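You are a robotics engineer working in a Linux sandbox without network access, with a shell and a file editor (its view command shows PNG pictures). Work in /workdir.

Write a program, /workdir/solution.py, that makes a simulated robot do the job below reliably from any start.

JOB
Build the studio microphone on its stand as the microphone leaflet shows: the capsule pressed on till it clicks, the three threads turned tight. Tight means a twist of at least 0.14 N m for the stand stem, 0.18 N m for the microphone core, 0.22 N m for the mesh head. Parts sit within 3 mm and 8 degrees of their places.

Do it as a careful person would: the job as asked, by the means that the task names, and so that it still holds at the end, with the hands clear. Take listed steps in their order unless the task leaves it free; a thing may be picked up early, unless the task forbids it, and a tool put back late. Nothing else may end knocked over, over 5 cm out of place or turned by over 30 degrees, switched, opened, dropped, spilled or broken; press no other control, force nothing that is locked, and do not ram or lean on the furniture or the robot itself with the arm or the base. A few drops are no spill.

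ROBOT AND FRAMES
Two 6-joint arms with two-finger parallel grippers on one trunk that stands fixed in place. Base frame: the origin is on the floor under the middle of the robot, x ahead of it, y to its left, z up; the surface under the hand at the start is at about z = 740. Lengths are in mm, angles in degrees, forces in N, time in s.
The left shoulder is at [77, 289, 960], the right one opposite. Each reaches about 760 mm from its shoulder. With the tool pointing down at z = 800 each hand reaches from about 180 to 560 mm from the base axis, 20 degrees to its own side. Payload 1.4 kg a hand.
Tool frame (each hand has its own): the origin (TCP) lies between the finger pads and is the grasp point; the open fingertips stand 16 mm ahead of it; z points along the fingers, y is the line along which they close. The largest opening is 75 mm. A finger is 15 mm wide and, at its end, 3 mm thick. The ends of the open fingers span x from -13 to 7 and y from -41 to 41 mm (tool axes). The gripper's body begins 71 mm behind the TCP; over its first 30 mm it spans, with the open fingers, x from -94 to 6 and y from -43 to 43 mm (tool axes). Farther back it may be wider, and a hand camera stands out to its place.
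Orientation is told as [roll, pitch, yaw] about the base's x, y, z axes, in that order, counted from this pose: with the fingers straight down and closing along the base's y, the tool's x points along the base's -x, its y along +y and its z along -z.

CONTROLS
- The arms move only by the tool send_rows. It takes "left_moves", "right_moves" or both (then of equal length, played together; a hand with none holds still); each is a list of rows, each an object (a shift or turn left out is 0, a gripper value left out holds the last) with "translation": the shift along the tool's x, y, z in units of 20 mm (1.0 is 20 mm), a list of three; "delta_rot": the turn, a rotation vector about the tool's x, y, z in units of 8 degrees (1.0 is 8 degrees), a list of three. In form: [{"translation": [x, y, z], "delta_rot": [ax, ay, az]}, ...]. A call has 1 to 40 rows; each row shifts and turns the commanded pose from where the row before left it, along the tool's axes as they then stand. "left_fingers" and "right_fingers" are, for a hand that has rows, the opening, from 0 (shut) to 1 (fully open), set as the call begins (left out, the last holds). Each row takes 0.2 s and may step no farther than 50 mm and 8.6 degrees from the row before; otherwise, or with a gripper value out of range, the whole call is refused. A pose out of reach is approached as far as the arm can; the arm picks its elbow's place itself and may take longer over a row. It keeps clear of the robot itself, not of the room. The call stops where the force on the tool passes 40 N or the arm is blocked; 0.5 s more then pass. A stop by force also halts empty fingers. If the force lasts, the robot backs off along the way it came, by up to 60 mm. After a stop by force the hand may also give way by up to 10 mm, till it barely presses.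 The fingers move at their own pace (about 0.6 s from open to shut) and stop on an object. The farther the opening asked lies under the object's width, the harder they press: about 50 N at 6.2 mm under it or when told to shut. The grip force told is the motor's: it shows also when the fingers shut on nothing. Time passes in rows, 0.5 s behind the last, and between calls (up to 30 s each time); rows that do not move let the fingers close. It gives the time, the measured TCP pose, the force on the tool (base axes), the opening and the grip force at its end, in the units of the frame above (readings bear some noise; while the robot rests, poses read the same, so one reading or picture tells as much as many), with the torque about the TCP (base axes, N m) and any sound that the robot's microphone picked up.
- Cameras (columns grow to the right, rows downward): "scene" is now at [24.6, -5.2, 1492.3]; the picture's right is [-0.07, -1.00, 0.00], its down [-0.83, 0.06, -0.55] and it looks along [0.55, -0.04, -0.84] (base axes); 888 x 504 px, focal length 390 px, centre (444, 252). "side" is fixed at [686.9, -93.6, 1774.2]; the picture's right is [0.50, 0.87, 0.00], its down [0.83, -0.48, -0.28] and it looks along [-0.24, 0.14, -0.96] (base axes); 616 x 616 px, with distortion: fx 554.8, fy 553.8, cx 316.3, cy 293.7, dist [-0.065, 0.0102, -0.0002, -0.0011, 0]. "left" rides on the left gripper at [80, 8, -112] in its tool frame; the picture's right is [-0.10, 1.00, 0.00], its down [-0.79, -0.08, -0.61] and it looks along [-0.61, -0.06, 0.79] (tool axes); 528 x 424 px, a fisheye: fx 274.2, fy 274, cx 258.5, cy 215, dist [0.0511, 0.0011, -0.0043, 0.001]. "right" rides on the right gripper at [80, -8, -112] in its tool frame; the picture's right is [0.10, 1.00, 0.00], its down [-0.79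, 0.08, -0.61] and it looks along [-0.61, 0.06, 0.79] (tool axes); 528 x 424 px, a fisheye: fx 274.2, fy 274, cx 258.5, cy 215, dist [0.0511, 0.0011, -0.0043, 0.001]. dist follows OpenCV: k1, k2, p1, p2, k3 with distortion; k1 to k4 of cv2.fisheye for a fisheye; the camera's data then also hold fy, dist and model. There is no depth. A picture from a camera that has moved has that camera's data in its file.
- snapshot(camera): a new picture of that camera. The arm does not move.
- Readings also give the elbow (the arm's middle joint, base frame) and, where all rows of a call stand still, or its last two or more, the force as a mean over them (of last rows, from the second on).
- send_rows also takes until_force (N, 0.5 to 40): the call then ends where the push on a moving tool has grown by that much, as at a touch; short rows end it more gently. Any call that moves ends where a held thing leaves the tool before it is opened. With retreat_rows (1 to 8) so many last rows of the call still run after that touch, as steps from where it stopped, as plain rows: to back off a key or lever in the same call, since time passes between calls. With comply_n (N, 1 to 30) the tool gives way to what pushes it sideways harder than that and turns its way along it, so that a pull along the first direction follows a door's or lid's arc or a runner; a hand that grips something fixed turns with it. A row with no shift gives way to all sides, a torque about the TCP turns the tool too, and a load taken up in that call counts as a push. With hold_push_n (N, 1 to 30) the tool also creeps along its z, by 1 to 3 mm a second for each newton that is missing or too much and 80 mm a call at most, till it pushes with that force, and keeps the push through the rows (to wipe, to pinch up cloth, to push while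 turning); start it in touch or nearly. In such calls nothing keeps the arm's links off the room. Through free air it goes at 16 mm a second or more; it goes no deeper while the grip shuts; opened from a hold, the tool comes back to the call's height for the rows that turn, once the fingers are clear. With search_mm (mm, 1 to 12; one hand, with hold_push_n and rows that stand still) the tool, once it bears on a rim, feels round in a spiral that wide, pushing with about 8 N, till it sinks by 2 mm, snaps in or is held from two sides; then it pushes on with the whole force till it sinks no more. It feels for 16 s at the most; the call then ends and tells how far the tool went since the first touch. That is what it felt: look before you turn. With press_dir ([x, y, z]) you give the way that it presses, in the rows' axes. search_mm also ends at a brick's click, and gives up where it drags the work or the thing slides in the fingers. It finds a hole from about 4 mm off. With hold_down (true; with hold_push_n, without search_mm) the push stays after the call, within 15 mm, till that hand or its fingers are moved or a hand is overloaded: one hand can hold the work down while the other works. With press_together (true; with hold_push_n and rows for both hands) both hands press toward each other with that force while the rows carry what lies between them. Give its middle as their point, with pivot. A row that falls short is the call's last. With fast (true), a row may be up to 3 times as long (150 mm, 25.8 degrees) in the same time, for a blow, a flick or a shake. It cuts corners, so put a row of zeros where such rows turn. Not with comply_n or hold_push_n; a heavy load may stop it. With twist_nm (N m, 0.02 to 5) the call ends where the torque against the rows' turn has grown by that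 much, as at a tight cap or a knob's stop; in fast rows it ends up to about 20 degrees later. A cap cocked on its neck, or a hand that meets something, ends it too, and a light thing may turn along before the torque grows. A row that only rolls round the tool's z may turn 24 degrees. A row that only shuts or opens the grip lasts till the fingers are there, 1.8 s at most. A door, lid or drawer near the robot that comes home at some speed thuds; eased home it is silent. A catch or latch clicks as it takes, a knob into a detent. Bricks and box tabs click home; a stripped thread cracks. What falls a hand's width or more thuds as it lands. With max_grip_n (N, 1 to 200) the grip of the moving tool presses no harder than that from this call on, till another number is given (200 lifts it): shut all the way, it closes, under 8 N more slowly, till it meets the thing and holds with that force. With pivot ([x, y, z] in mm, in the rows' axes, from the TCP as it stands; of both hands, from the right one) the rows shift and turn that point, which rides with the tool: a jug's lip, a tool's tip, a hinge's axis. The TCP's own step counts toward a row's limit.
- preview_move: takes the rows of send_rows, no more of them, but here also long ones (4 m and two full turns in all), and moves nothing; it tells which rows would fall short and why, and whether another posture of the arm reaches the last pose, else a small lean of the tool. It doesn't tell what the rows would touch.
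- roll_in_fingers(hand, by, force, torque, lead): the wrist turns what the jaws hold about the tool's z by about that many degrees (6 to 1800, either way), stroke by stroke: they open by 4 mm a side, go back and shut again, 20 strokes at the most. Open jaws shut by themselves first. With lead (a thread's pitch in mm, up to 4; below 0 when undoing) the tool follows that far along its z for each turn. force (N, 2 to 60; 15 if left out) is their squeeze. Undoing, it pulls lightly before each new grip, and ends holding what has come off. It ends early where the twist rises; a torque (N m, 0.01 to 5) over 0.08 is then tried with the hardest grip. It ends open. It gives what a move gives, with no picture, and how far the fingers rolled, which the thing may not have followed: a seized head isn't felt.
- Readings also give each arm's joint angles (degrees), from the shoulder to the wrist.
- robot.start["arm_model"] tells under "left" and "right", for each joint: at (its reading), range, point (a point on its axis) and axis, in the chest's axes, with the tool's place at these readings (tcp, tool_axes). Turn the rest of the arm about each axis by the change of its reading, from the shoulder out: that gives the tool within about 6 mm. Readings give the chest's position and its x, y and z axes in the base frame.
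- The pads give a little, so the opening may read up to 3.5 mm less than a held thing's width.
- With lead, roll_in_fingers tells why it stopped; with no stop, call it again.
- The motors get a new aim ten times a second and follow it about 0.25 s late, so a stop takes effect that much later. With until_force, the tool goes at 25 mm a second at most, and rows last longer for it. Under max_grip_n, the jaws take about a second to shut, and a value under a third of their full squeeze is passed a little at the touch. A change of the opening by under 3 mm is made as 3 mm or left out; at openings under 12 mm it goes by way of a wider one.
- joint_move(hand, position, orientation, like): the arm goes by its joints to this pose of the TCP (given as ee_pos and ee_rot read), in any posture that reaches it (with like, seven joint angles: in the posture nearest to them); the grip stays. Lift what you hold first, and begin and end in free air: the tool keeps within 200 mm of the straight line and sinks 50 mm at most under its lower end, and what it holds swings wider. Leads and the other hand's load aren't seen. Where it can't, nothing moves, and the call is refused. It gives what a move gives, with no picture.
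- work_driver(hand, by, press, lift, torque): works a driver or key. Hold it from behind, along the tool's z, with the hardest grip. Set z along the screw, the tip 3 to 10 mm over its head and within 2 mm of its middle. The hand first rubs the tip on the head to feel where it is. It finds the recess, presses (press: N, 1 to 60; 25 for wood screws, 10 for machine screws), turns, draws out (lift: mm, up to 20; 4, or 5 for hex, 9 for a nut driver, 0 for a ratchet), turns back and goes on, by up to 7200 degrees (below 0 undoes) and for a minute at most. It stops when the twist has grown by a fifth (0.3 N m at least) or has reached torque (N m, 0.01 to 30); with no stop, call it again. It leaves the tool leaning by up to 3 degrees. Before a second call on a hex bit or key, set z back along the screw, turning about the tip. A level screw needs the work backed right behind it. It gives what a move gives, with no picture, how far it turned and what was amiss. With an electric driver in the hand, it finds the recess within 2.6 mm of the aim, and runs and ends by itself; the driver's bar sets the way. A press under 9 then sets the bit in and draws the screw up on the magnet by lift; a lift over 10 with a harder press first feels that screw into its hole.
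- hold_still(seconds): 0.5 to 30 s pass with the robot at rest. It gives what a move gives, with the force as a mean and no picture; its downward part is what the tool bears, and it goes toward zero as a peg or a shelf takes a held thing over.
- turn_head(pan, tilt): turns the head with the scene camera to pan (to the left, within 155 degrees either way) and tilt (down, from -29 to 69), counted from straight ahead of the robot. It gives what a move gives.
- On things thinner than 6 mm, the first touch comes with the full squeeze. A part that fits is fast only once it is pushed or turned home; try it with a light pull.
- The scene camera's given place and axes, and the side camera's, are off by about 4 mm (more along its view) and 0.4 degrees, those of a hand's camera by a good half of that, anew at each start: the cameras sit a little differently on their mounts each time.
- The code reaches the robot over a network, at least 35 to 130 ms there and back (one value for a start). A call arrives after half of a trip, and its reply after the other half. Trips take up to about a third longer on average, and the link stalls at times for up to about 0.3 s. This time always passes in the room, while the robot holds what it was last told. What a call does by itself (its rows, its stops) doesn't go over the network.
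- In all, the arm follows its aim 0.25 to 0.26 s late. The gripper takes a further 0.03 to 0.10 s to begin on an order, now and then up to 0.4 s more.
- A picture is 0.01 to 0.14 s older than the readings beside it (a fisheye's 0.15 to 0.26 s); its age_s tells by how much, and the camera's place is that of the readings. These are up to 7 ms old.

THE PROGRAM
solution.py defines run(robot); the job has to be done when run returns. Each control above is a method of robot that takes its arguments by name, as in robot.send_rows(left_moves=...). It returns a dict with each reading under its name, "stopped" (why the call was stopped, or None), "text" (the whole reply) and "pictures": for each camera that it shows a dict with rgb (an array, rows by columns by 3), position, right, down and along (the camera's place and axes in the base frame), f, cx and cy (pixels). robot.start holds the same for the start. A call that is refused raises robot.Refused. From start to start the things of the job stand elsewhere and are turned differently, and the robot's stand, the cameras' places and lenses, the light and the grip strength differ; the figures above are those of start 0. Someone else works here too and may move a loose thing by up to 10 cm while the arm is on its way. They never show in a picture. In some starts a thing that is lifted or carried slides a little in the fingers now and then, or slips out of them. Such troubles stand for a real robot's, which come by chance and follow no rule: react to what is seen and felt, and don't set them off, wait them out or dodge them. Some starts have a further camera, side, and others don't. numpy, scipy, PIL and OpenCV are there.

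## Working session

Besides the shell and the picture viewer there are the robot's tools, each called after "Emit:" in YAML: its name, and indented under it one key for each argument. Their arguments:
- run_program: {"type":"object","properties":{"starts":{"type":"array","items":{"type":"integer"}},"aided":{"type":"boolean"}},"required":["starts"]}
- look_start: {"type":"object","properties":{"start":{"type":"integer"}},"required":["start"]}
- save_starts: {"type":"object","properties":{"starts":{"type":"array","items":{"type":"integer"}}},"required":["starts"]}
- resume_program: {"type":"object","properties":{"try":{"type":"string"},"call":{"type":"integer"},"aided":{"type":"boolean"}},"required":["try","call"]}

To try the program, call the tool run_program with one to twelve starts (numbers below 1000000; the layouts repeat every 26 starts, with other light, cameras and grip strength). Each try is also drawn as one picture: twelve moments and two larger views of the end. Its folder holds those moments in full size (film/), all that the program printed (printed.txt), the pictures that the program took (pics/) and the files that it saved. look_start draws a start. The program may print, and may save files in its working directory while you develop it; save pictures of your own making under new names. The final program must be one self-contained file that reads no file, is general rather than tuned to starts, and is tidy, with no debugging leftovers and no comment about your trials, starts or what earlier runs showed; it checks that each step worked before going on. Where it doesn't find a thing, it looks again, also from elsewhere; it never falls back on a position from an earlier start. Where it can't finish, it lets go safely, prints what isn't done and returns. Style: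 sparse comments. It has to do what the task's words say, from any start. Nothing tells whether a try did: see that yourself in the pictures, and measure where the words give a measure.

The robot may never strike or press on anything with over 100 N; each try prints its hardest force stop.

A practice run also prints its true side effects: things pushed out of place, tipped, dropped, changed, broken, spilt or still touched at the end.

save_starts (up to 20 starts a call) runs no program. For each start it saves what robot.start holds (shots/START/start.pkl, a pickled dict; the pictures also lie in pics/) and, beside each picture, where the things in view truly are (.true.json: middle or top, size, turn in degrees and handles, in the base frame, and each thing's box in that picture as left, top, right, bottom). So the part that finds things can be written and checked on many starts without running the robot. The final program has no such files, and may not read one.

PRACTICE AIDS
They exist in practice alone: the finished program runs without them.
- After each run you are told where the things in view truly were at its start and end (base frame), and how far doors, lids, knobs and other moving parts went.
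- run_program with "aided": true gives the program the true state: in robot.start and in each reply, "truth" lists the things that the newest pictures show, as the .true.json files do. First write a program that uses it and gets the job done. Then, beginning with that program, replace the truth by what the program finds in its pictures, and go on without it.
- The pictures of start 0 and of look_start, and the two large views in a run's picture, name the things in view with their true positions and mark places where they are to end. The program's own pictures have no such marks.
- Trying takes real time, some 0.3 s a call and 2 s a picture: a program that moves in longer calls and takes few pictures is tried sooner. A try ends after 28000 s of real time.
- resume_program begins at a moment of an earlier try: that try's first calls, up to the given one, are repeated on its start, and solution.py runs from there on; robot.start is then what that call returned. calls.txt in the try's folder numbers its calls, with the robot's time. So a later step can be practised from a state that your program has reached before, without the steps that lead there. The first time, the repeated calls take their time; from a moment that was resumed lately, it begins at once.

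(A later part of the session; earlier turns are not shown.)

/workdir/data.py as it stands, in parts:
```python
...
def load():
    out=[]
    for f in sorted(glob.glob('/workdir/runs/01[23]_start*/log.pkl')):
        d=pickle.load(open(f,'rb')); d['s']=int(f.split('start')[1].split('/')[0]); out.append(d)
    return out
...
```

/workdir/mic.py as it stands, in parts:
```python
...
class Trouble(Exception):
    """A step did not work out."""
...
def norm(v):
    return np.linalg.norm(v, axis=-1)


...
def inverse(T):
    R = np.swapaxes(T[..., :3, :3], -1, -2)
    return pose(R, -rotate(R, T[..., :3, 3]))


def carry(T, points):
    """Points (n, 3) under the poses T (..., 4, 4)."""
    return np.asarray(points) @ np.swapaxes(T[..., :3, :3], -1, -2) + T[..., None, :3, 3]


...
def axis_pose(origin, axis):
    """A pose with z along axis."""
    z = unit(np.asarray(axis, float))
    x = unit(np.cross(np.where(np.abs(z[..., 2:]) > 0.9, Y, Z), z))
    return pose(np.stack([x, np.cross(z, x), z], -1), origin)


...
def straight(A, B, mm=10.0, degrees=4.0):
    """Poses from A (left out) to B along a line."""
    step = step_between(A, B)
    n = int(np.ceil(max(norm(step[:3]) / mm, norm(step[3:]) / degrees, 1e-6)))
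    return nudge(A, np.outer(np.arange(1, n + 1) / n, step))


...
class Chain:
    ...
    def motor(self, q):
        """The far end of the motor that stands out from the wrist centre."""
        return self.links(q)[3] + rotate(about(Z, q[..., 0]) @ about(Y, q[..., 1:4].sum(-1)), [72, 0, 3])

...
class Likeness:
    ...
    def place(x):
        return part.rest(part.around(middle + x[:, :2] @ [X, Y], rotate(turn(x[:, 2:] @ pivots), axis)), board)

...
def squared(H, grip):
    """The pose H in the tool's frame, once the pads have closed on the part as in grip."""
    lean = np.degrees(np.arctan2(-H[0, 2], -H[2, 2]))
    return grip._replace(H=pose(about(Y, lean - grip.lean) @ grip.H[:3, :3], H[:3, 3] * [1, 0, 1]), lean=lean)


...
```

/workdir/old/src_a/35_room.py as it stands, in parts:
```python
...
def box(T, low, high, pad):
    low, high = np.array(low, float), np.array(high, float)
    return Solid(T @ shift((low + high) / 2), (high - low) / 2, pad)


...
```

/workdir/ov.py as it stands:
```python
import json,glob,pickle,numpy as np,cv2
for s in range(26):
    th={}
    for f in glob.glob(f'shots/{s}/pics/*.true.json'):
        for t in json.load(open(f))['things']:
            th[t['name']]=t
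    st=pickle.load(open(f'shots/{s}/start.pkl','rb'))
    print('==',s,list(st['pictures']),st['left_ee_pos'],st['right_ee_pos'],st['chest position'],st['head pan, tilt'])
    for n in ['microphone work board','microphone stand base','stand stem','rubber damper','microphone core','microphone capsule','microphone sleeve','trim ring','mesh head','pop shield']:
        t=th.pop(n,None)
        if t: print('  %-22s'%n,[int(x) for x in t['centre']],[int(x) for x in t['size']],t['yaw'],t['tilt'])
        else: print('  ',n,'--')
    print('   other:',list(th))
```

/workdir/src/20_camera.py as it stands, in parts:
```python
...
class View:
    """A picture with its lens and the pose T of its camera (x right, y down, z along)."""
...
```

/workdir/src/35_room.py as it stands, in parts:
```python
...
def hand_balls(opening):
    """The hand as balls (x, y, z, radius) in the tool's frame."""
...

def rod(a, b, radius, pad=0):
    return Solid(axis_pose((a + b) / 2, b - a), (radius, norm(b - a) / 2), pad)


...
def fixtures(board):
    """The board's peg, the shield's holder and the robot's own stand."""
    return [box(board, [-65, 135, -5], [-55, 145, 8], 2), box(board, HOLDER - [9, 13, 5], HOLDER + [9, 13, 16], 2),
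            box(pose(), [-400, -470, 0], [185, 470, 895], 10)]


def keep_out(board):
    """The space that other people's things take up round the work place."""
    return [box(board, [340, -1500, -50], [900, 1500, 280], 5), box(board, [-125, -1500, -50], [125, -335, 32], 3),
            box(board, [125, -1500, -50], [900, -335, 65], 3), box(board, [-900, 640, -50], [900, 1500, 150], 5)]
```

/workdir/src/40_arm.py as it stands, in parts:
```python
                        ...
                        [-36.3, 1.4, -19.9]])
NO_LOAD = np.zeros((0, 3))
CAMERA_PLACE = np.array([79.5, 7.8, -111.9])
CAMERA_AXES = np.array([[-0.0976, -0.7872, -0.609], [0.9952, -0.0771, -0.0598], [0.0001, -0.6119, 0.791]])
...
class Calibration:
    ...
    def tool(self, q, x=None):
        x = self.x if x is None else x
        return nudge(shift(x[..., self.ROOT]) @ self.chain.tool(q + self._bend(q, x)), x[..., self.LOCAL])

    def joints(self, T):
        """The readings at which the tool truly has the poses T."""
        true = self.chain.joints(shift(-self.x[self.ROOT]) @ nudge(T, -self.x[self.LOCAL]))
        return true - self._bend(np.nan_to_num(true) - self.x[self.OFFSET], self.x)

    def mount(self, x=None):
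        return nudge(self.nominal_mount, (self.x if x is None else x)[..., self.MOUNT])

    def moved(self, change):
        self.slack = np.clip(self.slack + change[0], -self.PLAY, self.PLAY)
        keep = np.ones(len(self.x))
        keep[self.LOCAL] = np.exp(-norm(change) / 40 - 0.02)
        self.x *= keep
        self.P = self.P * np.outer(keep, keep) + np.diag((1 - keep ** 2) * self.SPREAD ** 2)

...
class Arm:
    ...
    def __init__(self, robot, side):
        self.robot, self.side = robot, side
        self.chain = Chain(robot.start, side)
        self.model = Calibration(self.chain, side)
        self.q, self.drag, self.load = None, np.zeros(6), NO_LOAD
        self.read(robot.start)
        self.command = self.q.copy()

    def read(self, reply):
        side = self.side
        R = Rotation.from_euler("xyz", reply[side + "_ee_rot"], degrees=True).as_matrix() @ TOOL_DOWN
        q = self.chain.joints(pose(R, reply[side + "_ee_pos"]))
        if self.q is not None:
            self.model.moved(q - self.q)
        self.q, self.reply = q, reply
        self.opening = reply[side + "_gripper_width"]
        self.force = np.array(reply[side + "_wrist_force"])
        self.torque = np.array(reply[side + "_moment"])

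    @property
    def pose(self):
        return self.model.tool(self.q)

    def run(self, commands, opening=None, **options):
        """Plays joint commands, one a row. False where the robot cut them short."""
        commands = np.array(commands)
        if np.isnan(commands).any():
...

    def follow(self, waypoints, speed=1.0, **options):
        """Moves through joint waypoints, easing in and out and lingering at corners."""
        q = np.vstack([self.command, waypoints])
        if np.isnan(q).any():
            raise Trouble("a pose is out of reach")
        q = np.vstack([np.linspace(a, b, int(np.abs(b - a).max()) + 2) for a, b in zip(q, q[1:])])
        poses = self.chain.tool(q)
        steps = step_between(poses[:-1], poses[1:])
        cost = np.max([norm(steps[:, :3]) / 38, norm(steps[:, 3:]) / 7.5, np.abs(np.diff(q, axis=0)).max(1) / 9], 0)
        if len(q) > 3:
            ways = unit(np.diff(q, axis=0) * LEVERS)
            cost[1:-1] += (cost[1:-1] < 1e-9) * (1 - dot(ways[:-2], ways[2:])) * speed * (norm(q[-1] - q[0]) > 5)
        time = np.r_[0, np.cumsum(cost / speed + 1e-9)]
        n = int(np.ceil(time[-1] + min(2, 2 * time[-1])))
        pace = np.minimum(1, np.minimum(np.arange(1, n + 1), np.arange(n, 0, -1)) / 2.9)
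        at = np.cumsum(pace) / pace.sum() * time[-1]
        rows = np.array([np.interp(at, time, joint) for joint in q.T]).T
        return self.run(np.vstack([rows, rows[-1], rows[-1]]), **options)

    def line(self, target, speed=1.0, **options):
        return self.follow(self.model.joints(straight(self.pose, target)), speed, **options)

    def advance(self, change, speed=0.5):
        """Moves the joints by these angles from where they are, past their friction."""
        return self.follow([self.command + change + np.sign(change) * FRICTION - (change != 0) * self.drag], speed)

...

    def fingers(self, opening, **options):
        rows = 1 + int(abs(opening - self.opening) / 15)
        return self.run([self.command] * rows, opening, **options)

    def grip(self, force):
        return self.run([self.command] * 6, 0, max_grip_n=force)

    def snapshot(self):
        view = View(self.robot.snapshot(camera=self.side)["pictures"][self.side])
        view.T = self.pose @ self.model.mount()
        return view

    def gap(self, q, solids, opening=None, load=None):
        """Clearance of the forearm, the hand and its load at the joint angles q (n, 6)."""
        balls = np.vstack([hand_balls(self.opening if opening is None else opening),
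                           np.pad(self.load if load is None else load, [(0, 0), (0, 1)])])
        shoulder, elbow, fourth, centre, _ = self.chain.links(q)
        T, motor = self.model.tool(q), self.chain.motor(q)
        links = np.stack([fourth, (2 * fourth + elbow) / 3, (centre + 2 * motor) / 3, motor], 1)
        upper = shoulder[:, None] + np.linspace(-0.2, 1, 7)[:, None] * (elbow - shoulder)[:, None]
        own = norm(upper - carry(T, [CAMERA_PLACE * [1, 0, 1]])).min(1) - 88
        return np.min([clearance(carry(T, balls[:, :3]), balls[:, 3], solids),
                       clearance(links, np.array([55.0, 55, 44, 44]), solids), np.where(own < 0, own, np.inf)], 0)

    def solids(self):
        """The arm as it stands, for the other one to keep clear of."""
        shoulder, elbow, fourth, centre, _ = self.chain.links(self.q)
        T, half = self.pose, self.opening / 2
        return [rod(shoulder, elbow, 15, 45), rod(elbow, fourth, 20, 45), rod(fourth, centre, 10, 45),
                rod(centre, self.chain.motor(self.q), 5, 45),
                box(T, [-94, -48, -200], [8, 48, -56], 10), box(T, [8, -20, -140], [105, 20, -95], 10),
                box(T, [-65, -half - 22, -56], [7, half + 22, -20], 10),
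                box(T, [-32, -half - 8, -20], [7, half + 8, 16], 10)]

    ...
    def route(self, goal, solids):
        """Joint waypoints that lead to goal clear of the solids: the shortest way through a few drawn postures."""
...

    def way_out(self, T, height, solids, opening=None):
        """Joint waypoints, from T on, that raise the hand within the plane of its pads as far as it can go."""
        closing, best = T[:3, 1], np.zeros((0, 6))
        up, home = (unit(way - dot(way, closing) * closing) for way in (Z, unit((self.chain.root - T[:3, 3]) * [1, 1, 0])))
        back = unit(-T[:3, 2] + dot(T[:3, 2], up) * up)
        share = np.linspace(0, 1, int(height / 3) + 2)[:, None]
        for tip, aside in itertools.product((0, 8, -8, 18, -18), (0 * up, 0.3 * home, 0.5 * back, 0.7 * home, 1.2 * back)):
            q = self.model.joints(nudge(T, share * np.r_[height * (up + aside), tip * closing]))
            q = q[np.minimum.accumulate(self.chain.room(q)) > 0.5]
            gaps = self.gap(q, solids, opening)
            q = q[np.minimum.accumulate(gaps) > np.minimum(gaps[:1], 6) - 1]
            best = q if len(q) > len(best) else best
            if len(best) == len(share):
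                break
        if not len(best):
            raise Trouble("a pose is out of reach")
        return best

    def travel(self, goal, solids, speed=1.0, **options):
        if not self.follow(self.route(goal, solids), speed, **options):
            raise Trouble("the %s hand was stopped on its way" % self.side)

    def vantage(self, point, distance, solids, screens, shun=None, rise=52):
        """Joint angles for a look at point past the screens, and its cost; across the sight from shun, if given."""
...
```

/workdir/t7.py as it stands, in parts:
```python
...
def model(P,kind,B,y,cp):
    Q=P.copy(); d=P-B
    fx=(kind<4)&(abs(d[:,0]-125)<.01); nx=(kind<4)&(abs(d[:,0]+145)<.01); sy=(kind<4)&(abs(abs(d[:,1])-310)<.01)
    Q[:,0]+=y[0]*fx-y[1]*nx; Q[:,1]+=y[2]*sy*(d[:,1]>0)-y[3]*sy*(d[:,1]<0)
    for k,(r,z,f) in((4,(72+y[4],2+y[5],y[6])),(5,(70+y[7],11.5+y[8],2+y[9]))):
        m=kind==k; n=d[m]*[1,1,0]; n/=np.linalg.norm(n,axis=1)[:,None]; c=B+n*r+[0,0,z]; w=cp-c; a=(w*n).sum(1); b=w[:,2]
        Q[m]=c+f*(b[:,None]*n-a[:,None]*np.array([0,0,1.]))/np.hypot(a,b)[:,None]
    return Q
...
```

View /workdir/pics/m.png

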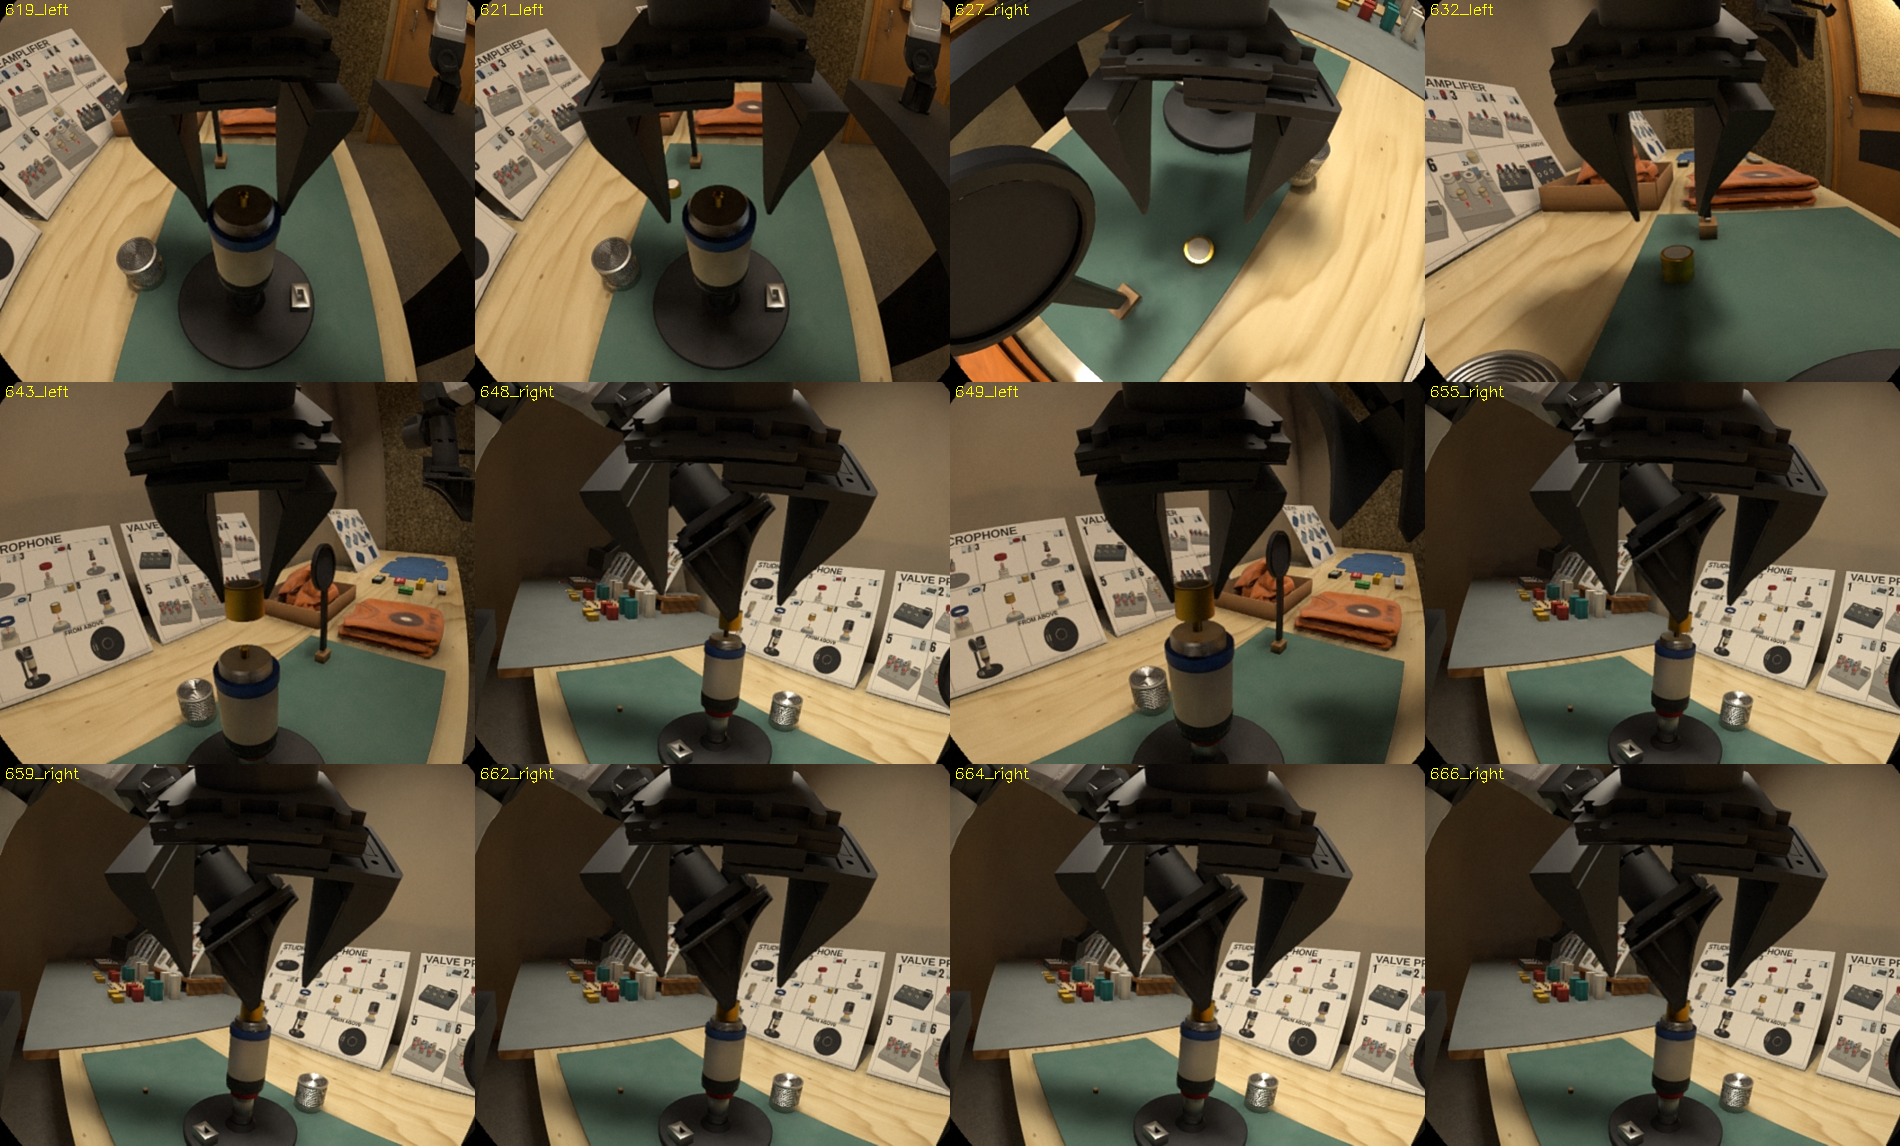

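```bash
cd /workdir; cat runs/030_start6/solution.py; cut -c1-220 runs/030_start6/printed.txt | tail -32; echo; cat runs/032_start6/solution.py; cat runs/032_start6/calls.txt | head -20
```

```text
import sys
sys.path.insert(0,'/workdir')
from xs import *
def run(robot):
    b,e=restore(robot,'029_start6/ring')
    try:
        p=b.parts[4]; goal=b.base.pose@shift([0,0,140]); P=goal@shift([0,0,8]); p.pose=P
        a,g,sp=best_stroke(b,p,P); T=tool_for(P,sp,g.H); mid=len(T)//2
        b.hover(a,T[mid],60,opening=g.width+14); b.look(a); b.descend(a,T[mid],60)
        for k in (mid,mid+9,mid-9):
            a.line(T[k]); a.settle(T[k],1,2); a.grip(20); b.robot.snapshot(camera=a.side); print(k,a.opening,tshow(b.robot.last,'ring'))
            a.fingers(g.width+14); b.robot.snapshot(camera=a.side); print(tshow(b.robot.last,'ring'))
            if b.robot.tr['trim ring']['tilt']<3: break
        p.pose=goal; b.rise(a,50); b.park(a); checkpoint(b,'ring')
        if b.robot.tr['trim ring']['tilt']>3: return
        p,goal,a,g,T=slide(b,5,156,9); checkpoint(b,'cap_on',g=g,T=T,side=a.side)
        a.grip(45)
        for F in (8,12,16,20,24,28):
            push(a,T,F); show(b,a,p,g.H,'F%d'%F,True); print(a.effort(),a.force)
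            if 'click' in a.reply['text']: print(a.reply['text']); break
        letgo(b,a,p,g,goal); b.park(b.other(a)); b.park(a); checkpoint(b,'capsule')
    finally: savelog()
22 44.0 ring [431.0, 31.0, 906.0] y-170.0 t15
ring [431.0, 31.0, 906.0] y-170.0 t15
31 44.8 ring [430.0, 30.0, 897.0] y-169.0 t0
ring [430.0, 30.0, 897.0] y-169.0 t0
CHECKPOINT ring call 560
  locate capsule [515.0, -136.0, 762.0] axis [0.0, 0.0, 1.0]
  plan capsule left lean 40 [12.1  0.  22.1] w 25.0 cost 1.5 None
  locate capsule [515.0, -136.0, 762.0] axis [0.0, 0.0, 1.0]
  gripped 23.6 26.8 miss [ 1.3  1.6  2.3 -0.1 -0.3  0.2]
hover bottom [ -1.4   1.2 166.3] tilt [ 0.2 -0.4] Mz -0.07 w 23.6 TRUE [  0.6  -0.6 165. ] y13.0 t1
  h5 bottom [ -1.6   1.  163.8] tilt [-0.1 -0.2] Mz -0.01 w 23.6
  h2 bottom [ -1.5   1.  163.3] tilt [-0.2 -0.1] Mz -0.05 w 23.6
  4N bottom [ -3.7   1.9 158.5] tilt [ 0.8 -0.6] Mz -0.02 w 23.6 TRUE [ -0.4  -0.6 159. ] y13.0 t2
CHECKPOINT cap_on call 593
F8 bottom [ -4.2   1.5 156.5] tilt [ 0.5 -0.2] Mz -0.01 w 23.2 TRUE [ -0.4  -0.6 158. ] y13.0 t1
[ 1.3 -0.7 -9.   0.   0.1 -0. ] [ 0.3 -0.3 10. ]
F12 bottom [ -5.8   2.  154.6] tilt [ 0.9 -0.3] Mz 0.01 w 23.2 TRUE [ -0.4  -0.6 158. ] y13.0 t1
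[  1.2  -0.7 -12.6   0.    0.1   0. ] [-2.1  1.7 11.8]
F16 bottom [ -6.8   2.1 153.1] tilt [ 1.2 -0.3] Mz -0.00 w 23.2 TRUE [ -0.4  -0.6 158. ] y13.0 t1
[  0.9  -0.5 -16.2   0.1   0.1  -0. ] [-1.5  1.3 14.7]
F20 bottom [ -9.1   3.  149.9] tilt [ 1.8 -0.6] Mz 0.00 w 23.2 TRUE [  0.6  -0.6 158. ] y13.0 t1
[  0.7  -0.2 -19.5   0.1   0.1   0. ] [-1.2  0.4 19.1]
   !! [('stopped', 'stopped in row 5 (left hand): the arm was blocked; the commanded pose is now the measured one'), ('heard', 'snap')]
F24 bottom [ -4.    0.3 156.9] tilt [0.5 0.2] Mz 0.00 w 23.2 TRUE [ -0.4  -0.6 157. ] y12.0 t0
[0. 0. 0. 0. 0. 0.] [-0.6 -0.4  5.4]
   !! [('stopped', 'stopped in row 19 (left hand): the arm was blocked; the commanded pose is now the measured one')]
F28 bottom [ -4.3  -0.2 156.4] tilt [0.5 0.4] Mz 0.00 w 23.2 TRUE [ -0.4  -0.6 157. ] y11.0 t0
[0. 0. 0. 0. 0. 0.] [-2.1  1.9  6.7]
released bottom [-10.1   3.9 188.9] tilt [ 3.1 -1.4] Mz 0.05 w 37.2 TRUE [ -0.4  -0.6 157. ] y11.0 t0
   LEAD at park right [-0.6  0.7 -0.4 -0.1  0.3  0.8]
   LEAD at park left [ 1.1 -1.6  1.3 -1.1 -2.3 -0.5]
CHECKPOINT capsule call 614

import sys
sys.path.insert(0,'/workdir')
from xs import *
def run(robot):
    b,e=restore(robot,'031_start6/head'); l,r=b.arms; V=[]
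    def peek(a,pt,d,rise,shun=None):
        q,c=a.vantage(pt,d,b.obstacles(a),[s for p in b.parts for s in p.solids(0)],shun,rise); a.travel(q,b.obstacles(a),opening=75); v=b.look(a); V.append(v); print(v.eye-pt,v.placed)
    s=b.base.pose[:3,3]+[-52,0,25]; h=b.shield[:3,3]
    peek(l,s,130,70); peek(l,s,130,20); b.park(l)
    peek(r,h+[0,0,20],140,30,h+[0,-200,0]); peek(r,h+[0,0,20],140,30,h+[-200,0,0]); peek(r,h+[0,0,140],170,10,h+[0,-200,0]); peek(r,h+[0,0,140],170,10,h+[-200,0,0]); peek(r,s,130,40)
    pickle.dump((V,b.base.pose,b.shield),open('views.pkl','wb'))
    print(tshow(b.robot.last,'shield','base'))
1 1.6 s joint_move
2 2.9 s joint_move
3 4.0 s turn_head
4 4.0 s snapshot
5 6.5 s send_rows
6 6.5 s snapshot
7 9.0 s send_rows
8 9.2 s snapshot
9 12.6 s send_rows
10 15.4 s send_rows
11 15.5 s snapshot
12 17.9 s send_rows
13 18.0 s snapshot
14 22.0 s send_rows
15 24.8 s send_rows
16 24.9 s snapshot
17 33.4 s send_rows
18 33.4 s snapshot
19 35.2 s send_rows
20 36.0 s send_rows
```

```bash
cd /workdir; python3 ov.py | cut -c1-260 | head -60
```

```text
== 0 ['scene', 'right', 'left', 'side'] [314.1, 110.8, 970.8] [330.1, -216.0, 1001.4] [0.0, 0.2, 960.1] [-4.2, 56.9]
  microphone work board  [470, -70, 754] [620, 270, 28] -90.0 0
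  microphone stand base  [480, -70, 768] [144, 144, 33] -90.0 0
  stand stem             [342, 46, 764] [24, 24, 62] -54.0 90
  rubber damper          [342, 180, 757] [34, 34, 10] 69.0 0
  microphone core        [639, 381, 760] [44, 44, 91] 52.0 94
  microphone capsule     [602, -185, 762] [25, 25, 20] 67.0 0
  microphone sleeve      [645, 147, 762] [44, 44, 48] 88.0 90
  trim ring              [329, -147, 754] [46, 46, 9] -128.0 27
  mesh head              [401, -216, 775] [45, 45, 46] 12.0 0
  pop shield             [542, -310, 852] [74, 8, 200] -90.0 1
   other: ['folded orange t-shirt']
== 1 ['scene', 'right', 'left', 'side'] [332.1, 213.9, 970.1] [266.1, -64.6, 970.2] [0.1, -0.1, 960.0] [-1.4, 59.0]
  microphone work board  [470, 30, 754] [620, 270, 28] -90.0 0
  microphone stand base  [480, 30, 768] [144, 144, 33] -90.0 0
  stand stem             [359, 262, 764] [24, 24, 62] -78.0 90
  rubber damper          [602, 307, 757] [34, 34, 10] 0.0 0
  microphone core        [324, 148, 768] [44, 44, 91] 121.0 79
  microphone capsule     [521, 136, 762] [25, 25, 20] 82.0 0
  microphone sleeve      [492, 208, 776] [44, 44, 48] -105.0 0
  trim ring              [332, -171, 755] [46, 46, 9] -98.0 31
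  mesh head              [600, -11, 775] [45, 45, 46] -84.0 0
  pop shield             [542, -210, 852] [74, 8, 200] -90.0 1
   other: ['folded orange t-shirt']
== 2 ['scene', 'right', 'left', 'side'] [289.3, 311.2, 970.6] [269.8, -44.4, 995.3] [-0.0, -0.1, 960.2] [3.3, 60.4]
  microphone work board  [420, 30, 754] [620, 270, 28] -90.0 0
  microphone stand base  [430, 30, 768] [144, 144, 33] -90.0 0
  stand stem             [309, 363, 752] [24, 24, 62] 116.0 90
  rubber damper          [277, 265, 753] [34, 34, 10] -80.0 32
  microphone core        [400, 325, 770] [44, 44, 91] -153.0 90
  microphone capsule     [472, 147, 762] [25, 25, 20] 98.0 0
  microphone sleeve      [502, 330, 776] [44, 44, 48] -23.0 0
  trim ring              [289, -205, 756] [46, 46, 9] 144.0 0
  mesh head              [511, -129, 775] [45, 45, 46] 101.0 0
  pop shield             [492, -210, 852] [74, 8, 200] -90.0 1
   other: ['folded orange t-shirt']
== 3 ['scene', 'right', 'left', 'side'] [360.8, 225.2, 970.5] [314.5, -101.5, 970.3] [0.1, 0.1, 960.2] [0.7, 52.7]
  microphone work board  [520, 30, 754] [620, 270, 28] -90.0 0
  microphone stand base  [530, 30, 768] [144, 144, 33] -90.0 0
  stand stem             [499, 363, 752] [24, 24, 62] 108.0 90
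  rubber damper          [518, 292, 757] [34, 34, 10] 176.0 0
  microphone core        [421, 284, 772] [44, 44, 91] -14.0 94
  microphone capsule     [439, -88, 762] [25, 25, 20] -124.0 0
  microphone sleeve      [408, 30, 776] [44, 44, 48] -56.0 0
  trim ring              [411, -249, 756] [46, 46, 9] 107.0 0
  mesh head              [704, -128, 762] [45, 45, 46] 93.0 90
  pop shield             [592, -210, 852] [74, 8, 200] -90.0 1
   other: ['folded orange t-shirt']
== 4 ['scene', 'right', 'left', 'side'] [304.9, 134.3, 1010.3] [314.4, -114.0, 971.2] [-0.2, -0.3, 960.1] [-2.0, 57.2]
  microphone work board  [470, 30, 754] [620, 270, 28] -90.0 0
  microphone stand base  [480, 30, 768] [144, 144, 33] -90.0 0
  stand stem             [455, 153, 764] [24, 24, 62] -92.0 90
  rubber damper          [330, 138, 754] [34, 34, 10] -80.0 39
  microphone core        [621, 298, 766] [44, 44, 91] 2.0 104
  microphone capsule     [399, -157, 762] [25, 25, 20] -107.0 0
  microphone sleeve      [414, 209, 776] [44, 44, 48] -97.0 0
  trim ring              [349, -77, 756] [46, 46, 9] 156.0 0
  mesh head              [488, -82, 775] [45, 45, 46] 95.0 0
  pop shield             [542, -210, 852] [74, 8, 200] -90.0 1
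   other: ['folded orange t-shirt']Exception ignored on flushing sys.stdout:
BrokenPipeError: [Errno 32] Broken pipe
```

```bash
cd /workdir; cp -r src old/src_before_steps; python3 - <<'EOF'
import re
def sub(f,a,b,n=1):
    s=open(f).read(); assert s.count(a)>=1,(f,a); open(f,'w').write(s.replace(a,b) if n==0 else s.replace(a,b,n))
A='src/40_arm.py'
sub(A,'''        self.q, self.drag, self.load = None, np.zeros(6), NO_LOAD
''','''        self.q, self.drag, self.part, self.grip = None, np.zeros(6), None, None
''')
sub(A,'''        self.q, self.reply = q, reply
        self.opening = reply[side + "_gripper_width"]
        self.force = np.array(reply[side + "_wrist_force"])
        self.torque = np.array(reply[side + "_moment"])

    @property
    def pose(self):
        return self.model.tool(self.q)

    def run(self, commands, opening=None, **options):
        """Plays joint commands, one a row. False where the robot cut them short."""
''','''        self.q, self.reply, self.opening = q, reply, reply[side + "_gripper_width"]

    @property
    def pose(self):
        return self.model.tool(self.q)

    @property
    def held_pose(self):
        return self.pose @ self.grip.H

    def run(self, commands, opening=None, **options):
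        """Plays joint commands, one a row."""
''')
sub(A,'''                self.command = self.q.copy()
                return False
        return True
''','''                self.command = self.q.copy()
                raise Trouble("the %s hand was stopped: %s" % (self.side, self.reply["stopped"] or "out of reach"))
            if self.part is not None and not self.spans(self.grip.width):
                raise Trouble("the %s slipped in the fingers" % self.part.name)

    def spans(self, width):
        return max(width - 5.5, 1.5) < self.opening < width + 2.5
''')
sub(A,'return self.run(np.vstack([rows, rows[-1], rows[-1]]), **options)','self.run(np.vstack([rows, rows[-1], rows[-1]]))')
sub(A,'def follow(self, waypoints, speed=1.0, **options):','def follow(self, waypoints, speed=1.0):')
sub(A,'''    def line(self, target, speed=1.0, **options):
        return self.follow(self.model.joints(straight(self.pose, target)), speed, **options)
''','''    def line(self, target, speed=1.0):
        self.follow(self.model.joints(straight(self.pose, target)), speed)
''')
sub(A,'return self.follow([self.command + change','self.follow([self.command + change')
sub(A,'''    def fingers(self, opening, **options):
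        rows = 1 + int(abs(opening - self.opening) / 15)
        return self.run([self.command] * rows, opening, **options)

    def grip(self, force):
        return self.run([self.command] * 6, 0, max_grip_n=force)

    def snapshot(self):
        view = View(self.robot.snapshot(camera=self.side)["pictures"][self.side])
        view.T = self.pose @ self.model.mount()
        return view
''','''    def fingers(self, opening):
        if abs(opening - self.opening) > 3:
            self.run([self.command] * (2 + int(abs(opening - self.opening) / 15)), opening)

    def squeeze(self, force, width):
        self.run([self.command] * 6, 0, max_grip_n=force)
        if not self.spans(width):
            raise Trouble("a grip on %.0f mm closed to %.0f mm" % (width, self.opening))

    def take(self, part, grip):
        H = inverse(self.pose) @ part.pose
        self.squeeze(part.squeeze, grip.width)
        self.part, self.grip = part, squared(H, grip)
        part.pose, part.held = None, True

    def release(self):
        """Stops pushing, then opens the fingers a little."""
        part, self.part = self.part, None
        if part is not None:
            part.held = False
        self.follow([self.q], 0.5)
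        self.fingers(min(75, self.opening + 2 * MARGIN + 1.5))

    def snapshot(self):
        self.read(self.robot.snapshot(camera=self.side))
        return View(self.reply["pictures"][self.side])
''')
sub(A,'''    def gap(self, q, solids, opening=None, load=None):
        """Clearance of the forearm, the hand and its load at the joint angles q (n, 6)."""
        balls = np.vstack([hand_balls(self.opening if opening is None else opening),
                           np.pad(self.load if load is None else load, [(0, 0), (0, 1)])])
''','''    def gap(self, q, solids, opening=None):
        """Clearance of the forearm and the hand at the joint angles q (n, 6): as it is, or empty and so far open."""
        balls = hand_balls(self.opening if opening is None else opening)
        if opening is None and self.part is not None:
            balls = np.vstack([balls, np.pad(carry(self.grip.H, self.part.points), [(0, 0), (0, 1)])])
''')
sub(A,'NO_LOAD = np.zeros((0, 3))\n','')
sub(A,'''        return [rod(shoulder, elbow, 15, 45), rod(elbow, fourth, 20, 45), rod(fourth, centre, 10, 45),
                rod(centre, self.chain.motor(self.q), 5, 45),
''','''        load = [] if self.part is None else self.part.solids(self.held_pose, 10)
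        return [rod(shoulder, elbow, 45), rod(elbow, fourth, 50), rod(fourth, centre, 40),
                rod(centre, self.chain.motor(self.q), 35),
''')
sub(A,'[7, half + 8, 16], 10)]','[7, half + 8, 16], 10)] + load')
sub(A,'''    def way_out(self, T, height, solids, opening=None):''','''    def way_out(self, T, height, solids):''')
sub(A,'gaps = self.gap(q, solids, opening)','gaps = self.gap(q, solids)')
sub(A,'''    def travel(self, goal, solids, speed=1.0, **options):
        if not self.follow(self.route(goal, solids), speed, **options):
            raise Trouble("the %s hand was stopped on its way" % self.side)

''','')
sub(A,'''    def moved(self, change):''','''    def displace(self, step):
        self.x[self.LOCAL][:3] += step

    def moved(self, change):''')
R='src/35_room.py'
sub(R,'''def rod(a, b, radius, pad=0):
    return Solid(axis_pose((a + b) / 2, b - a), (radius, norm(b - a) / 2), pad)
''','''def rod(a, b, radius):
    return Solid(axis_pose((a + b) / 2, b - a), (radius, norm(b - a) / 2 + 0.7 * radius), 14)
''')
sub(R,'''    """The board's peg, the shield's holder and the robot's own stand."""
    return [box(board, [-65, 135, -5], [-55, 145, 8], 2), box(board, HOLDER - [9, 13, 5], HOLDER + [9, 13, 16], 2),
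            box(pose(), [-400, -470, 0], [185, 470, 895], 10)]
''','''    """The board's peg and the shield's holder."""
    return [box(board, [-65, 135, -5], [-55, 145, 8], 2), box(board, HOLDER - [9, 13, 5], HOLDER + [9, 13, 16], 2)]
''')
sub(R,'''    """The space that other people's things take up round the work place."""
    return [box(board, [340''','''    """The space that the robot's own stand and other people's things take up round the work place."""
    return [box(pose(), [-400, -470, 0], [185, 470, 895], 10),
            box(board, [340''')
EOF
grep -n "NO_LOAD\|\.load\b" src/*.py; python3 - <<'EOF'
import pickle
d=pickle.load(open('/workdir/shots/0/start.pkl','rb')); print(list(d.keys()))
EOF
sed -n 1,40p collect.py
```

```text
src/50_grasp.py:69:    gap = arm.gap(q, solids, opening, NO_LOAD)
src/60_bench.py:36:        if arm.opening > 20 and not len(arm.load):
['stopped', 'text', 'time', 'left_ee_pos', 'left_ee_rot', 'left_wrist_force', 'left_moment', 'left_gripper_width', 'left_gripper_force', 'left_joint angles', 'left_elbow', 'right_ee_pos', 'right_ee_rot', 'right_wrist_force', 'right_moment', 'right_gripper_width', 'right_gripper_force', 'right_joint angles', 'right_elbow', 'chest position', 'chest axes', 'head pan, tilt', 'pictures', 'arm_model']
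import sys
sys.path.insert(0,'/workdir')
from dev import *
def run(robot):
    robot=Spy(robot); np.set_printoptions(precision=1)
    board,arms,pic=begin(robot); tr=truth(robot.last); tr0=dict(truth(robot.start)); tr0.update(tr); tr=tr0
    off=board[:3,3]-(np.round(np.array(tr['pop shield']['centre'])+[-72,240,0],-1))*[1,1,0]-[0,0,752]; print(off)
    log=[dict(cam='scene',pic=pic,truth=tr.copy(),T=View(pic).T)]
    base=board[:3,3]+[10,0,0]; parts=make_parts()
    def solids(skip=None):
        s=furniture(board)+[box(board,[62,-282,0],[82,-198,204],5)]
        for p in parts:
            t=tr.get(NAMES[p.name])
            if t is None or p is skip: continue
            c=np.array(t['centre'])+off
            s.append(Solid(shift(c),(p.radius if t['tilt']<45 else p.height/2+5,p.height/2 if t['tilt']<45 else p.radius),3))
        return s
    def look(a,what):
        r=robot.snapshot(camera=a.side); pic=r['pictures'][a.side]; v=View(pic); T=a.pose; tr.update(truth(r))
        g1=a.model.learn_mount(v,a.opening); g2=a.model.learn_place(v,a.q,board,base,1.0)
        if g1 is None or g2 is None: print(what,a.side,g1 is not None,g2 is not None)
        log.append(dict(cam=a.side,pic=pic,T=v.T.copy(),q=a.q,cmd=a.command,opening=a.opening,truth=tr.copy(),what=what,tool=a.pose))
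    for h,sg in(('left',1),('right',-1)):
        a=arms[h]; mine=[p for p in parts[1:] if (tr[NAMES[p.name]]['centre'][1]>0)==(sg>0)]
        for y,d in((sg*170,400),(0,330)):
            q=a.vantage(board[:3,3]+[0,y,0],d,solids(parts[0]))
            if q is None: print('no vantage'); continue
            a.travel(q,solids()); look(a,'survey')
        for p in mine:
            shun=None
            for d in(230,170):
                c=np.array(tr[NAMES[p.name]]['centre'])+off
                q=a.vantage(c,d,solids(p),shun)
                if q is None: print('no vantage',p.name,d); continue
                try: a.travel(q,solids())
                except Trouble as e: print(e,a.reply['text'][:300]); continue
                look(a,p.name); shun=log[-1]['T'][:3,3]
        a.travel(a.chain.joints(pose(TOOL_DOWN,PARK[h])),solids())
    pickle.dump(dict(start=robot.start,board=board,off=off,log=log),open('log.pkl','wb'))
```

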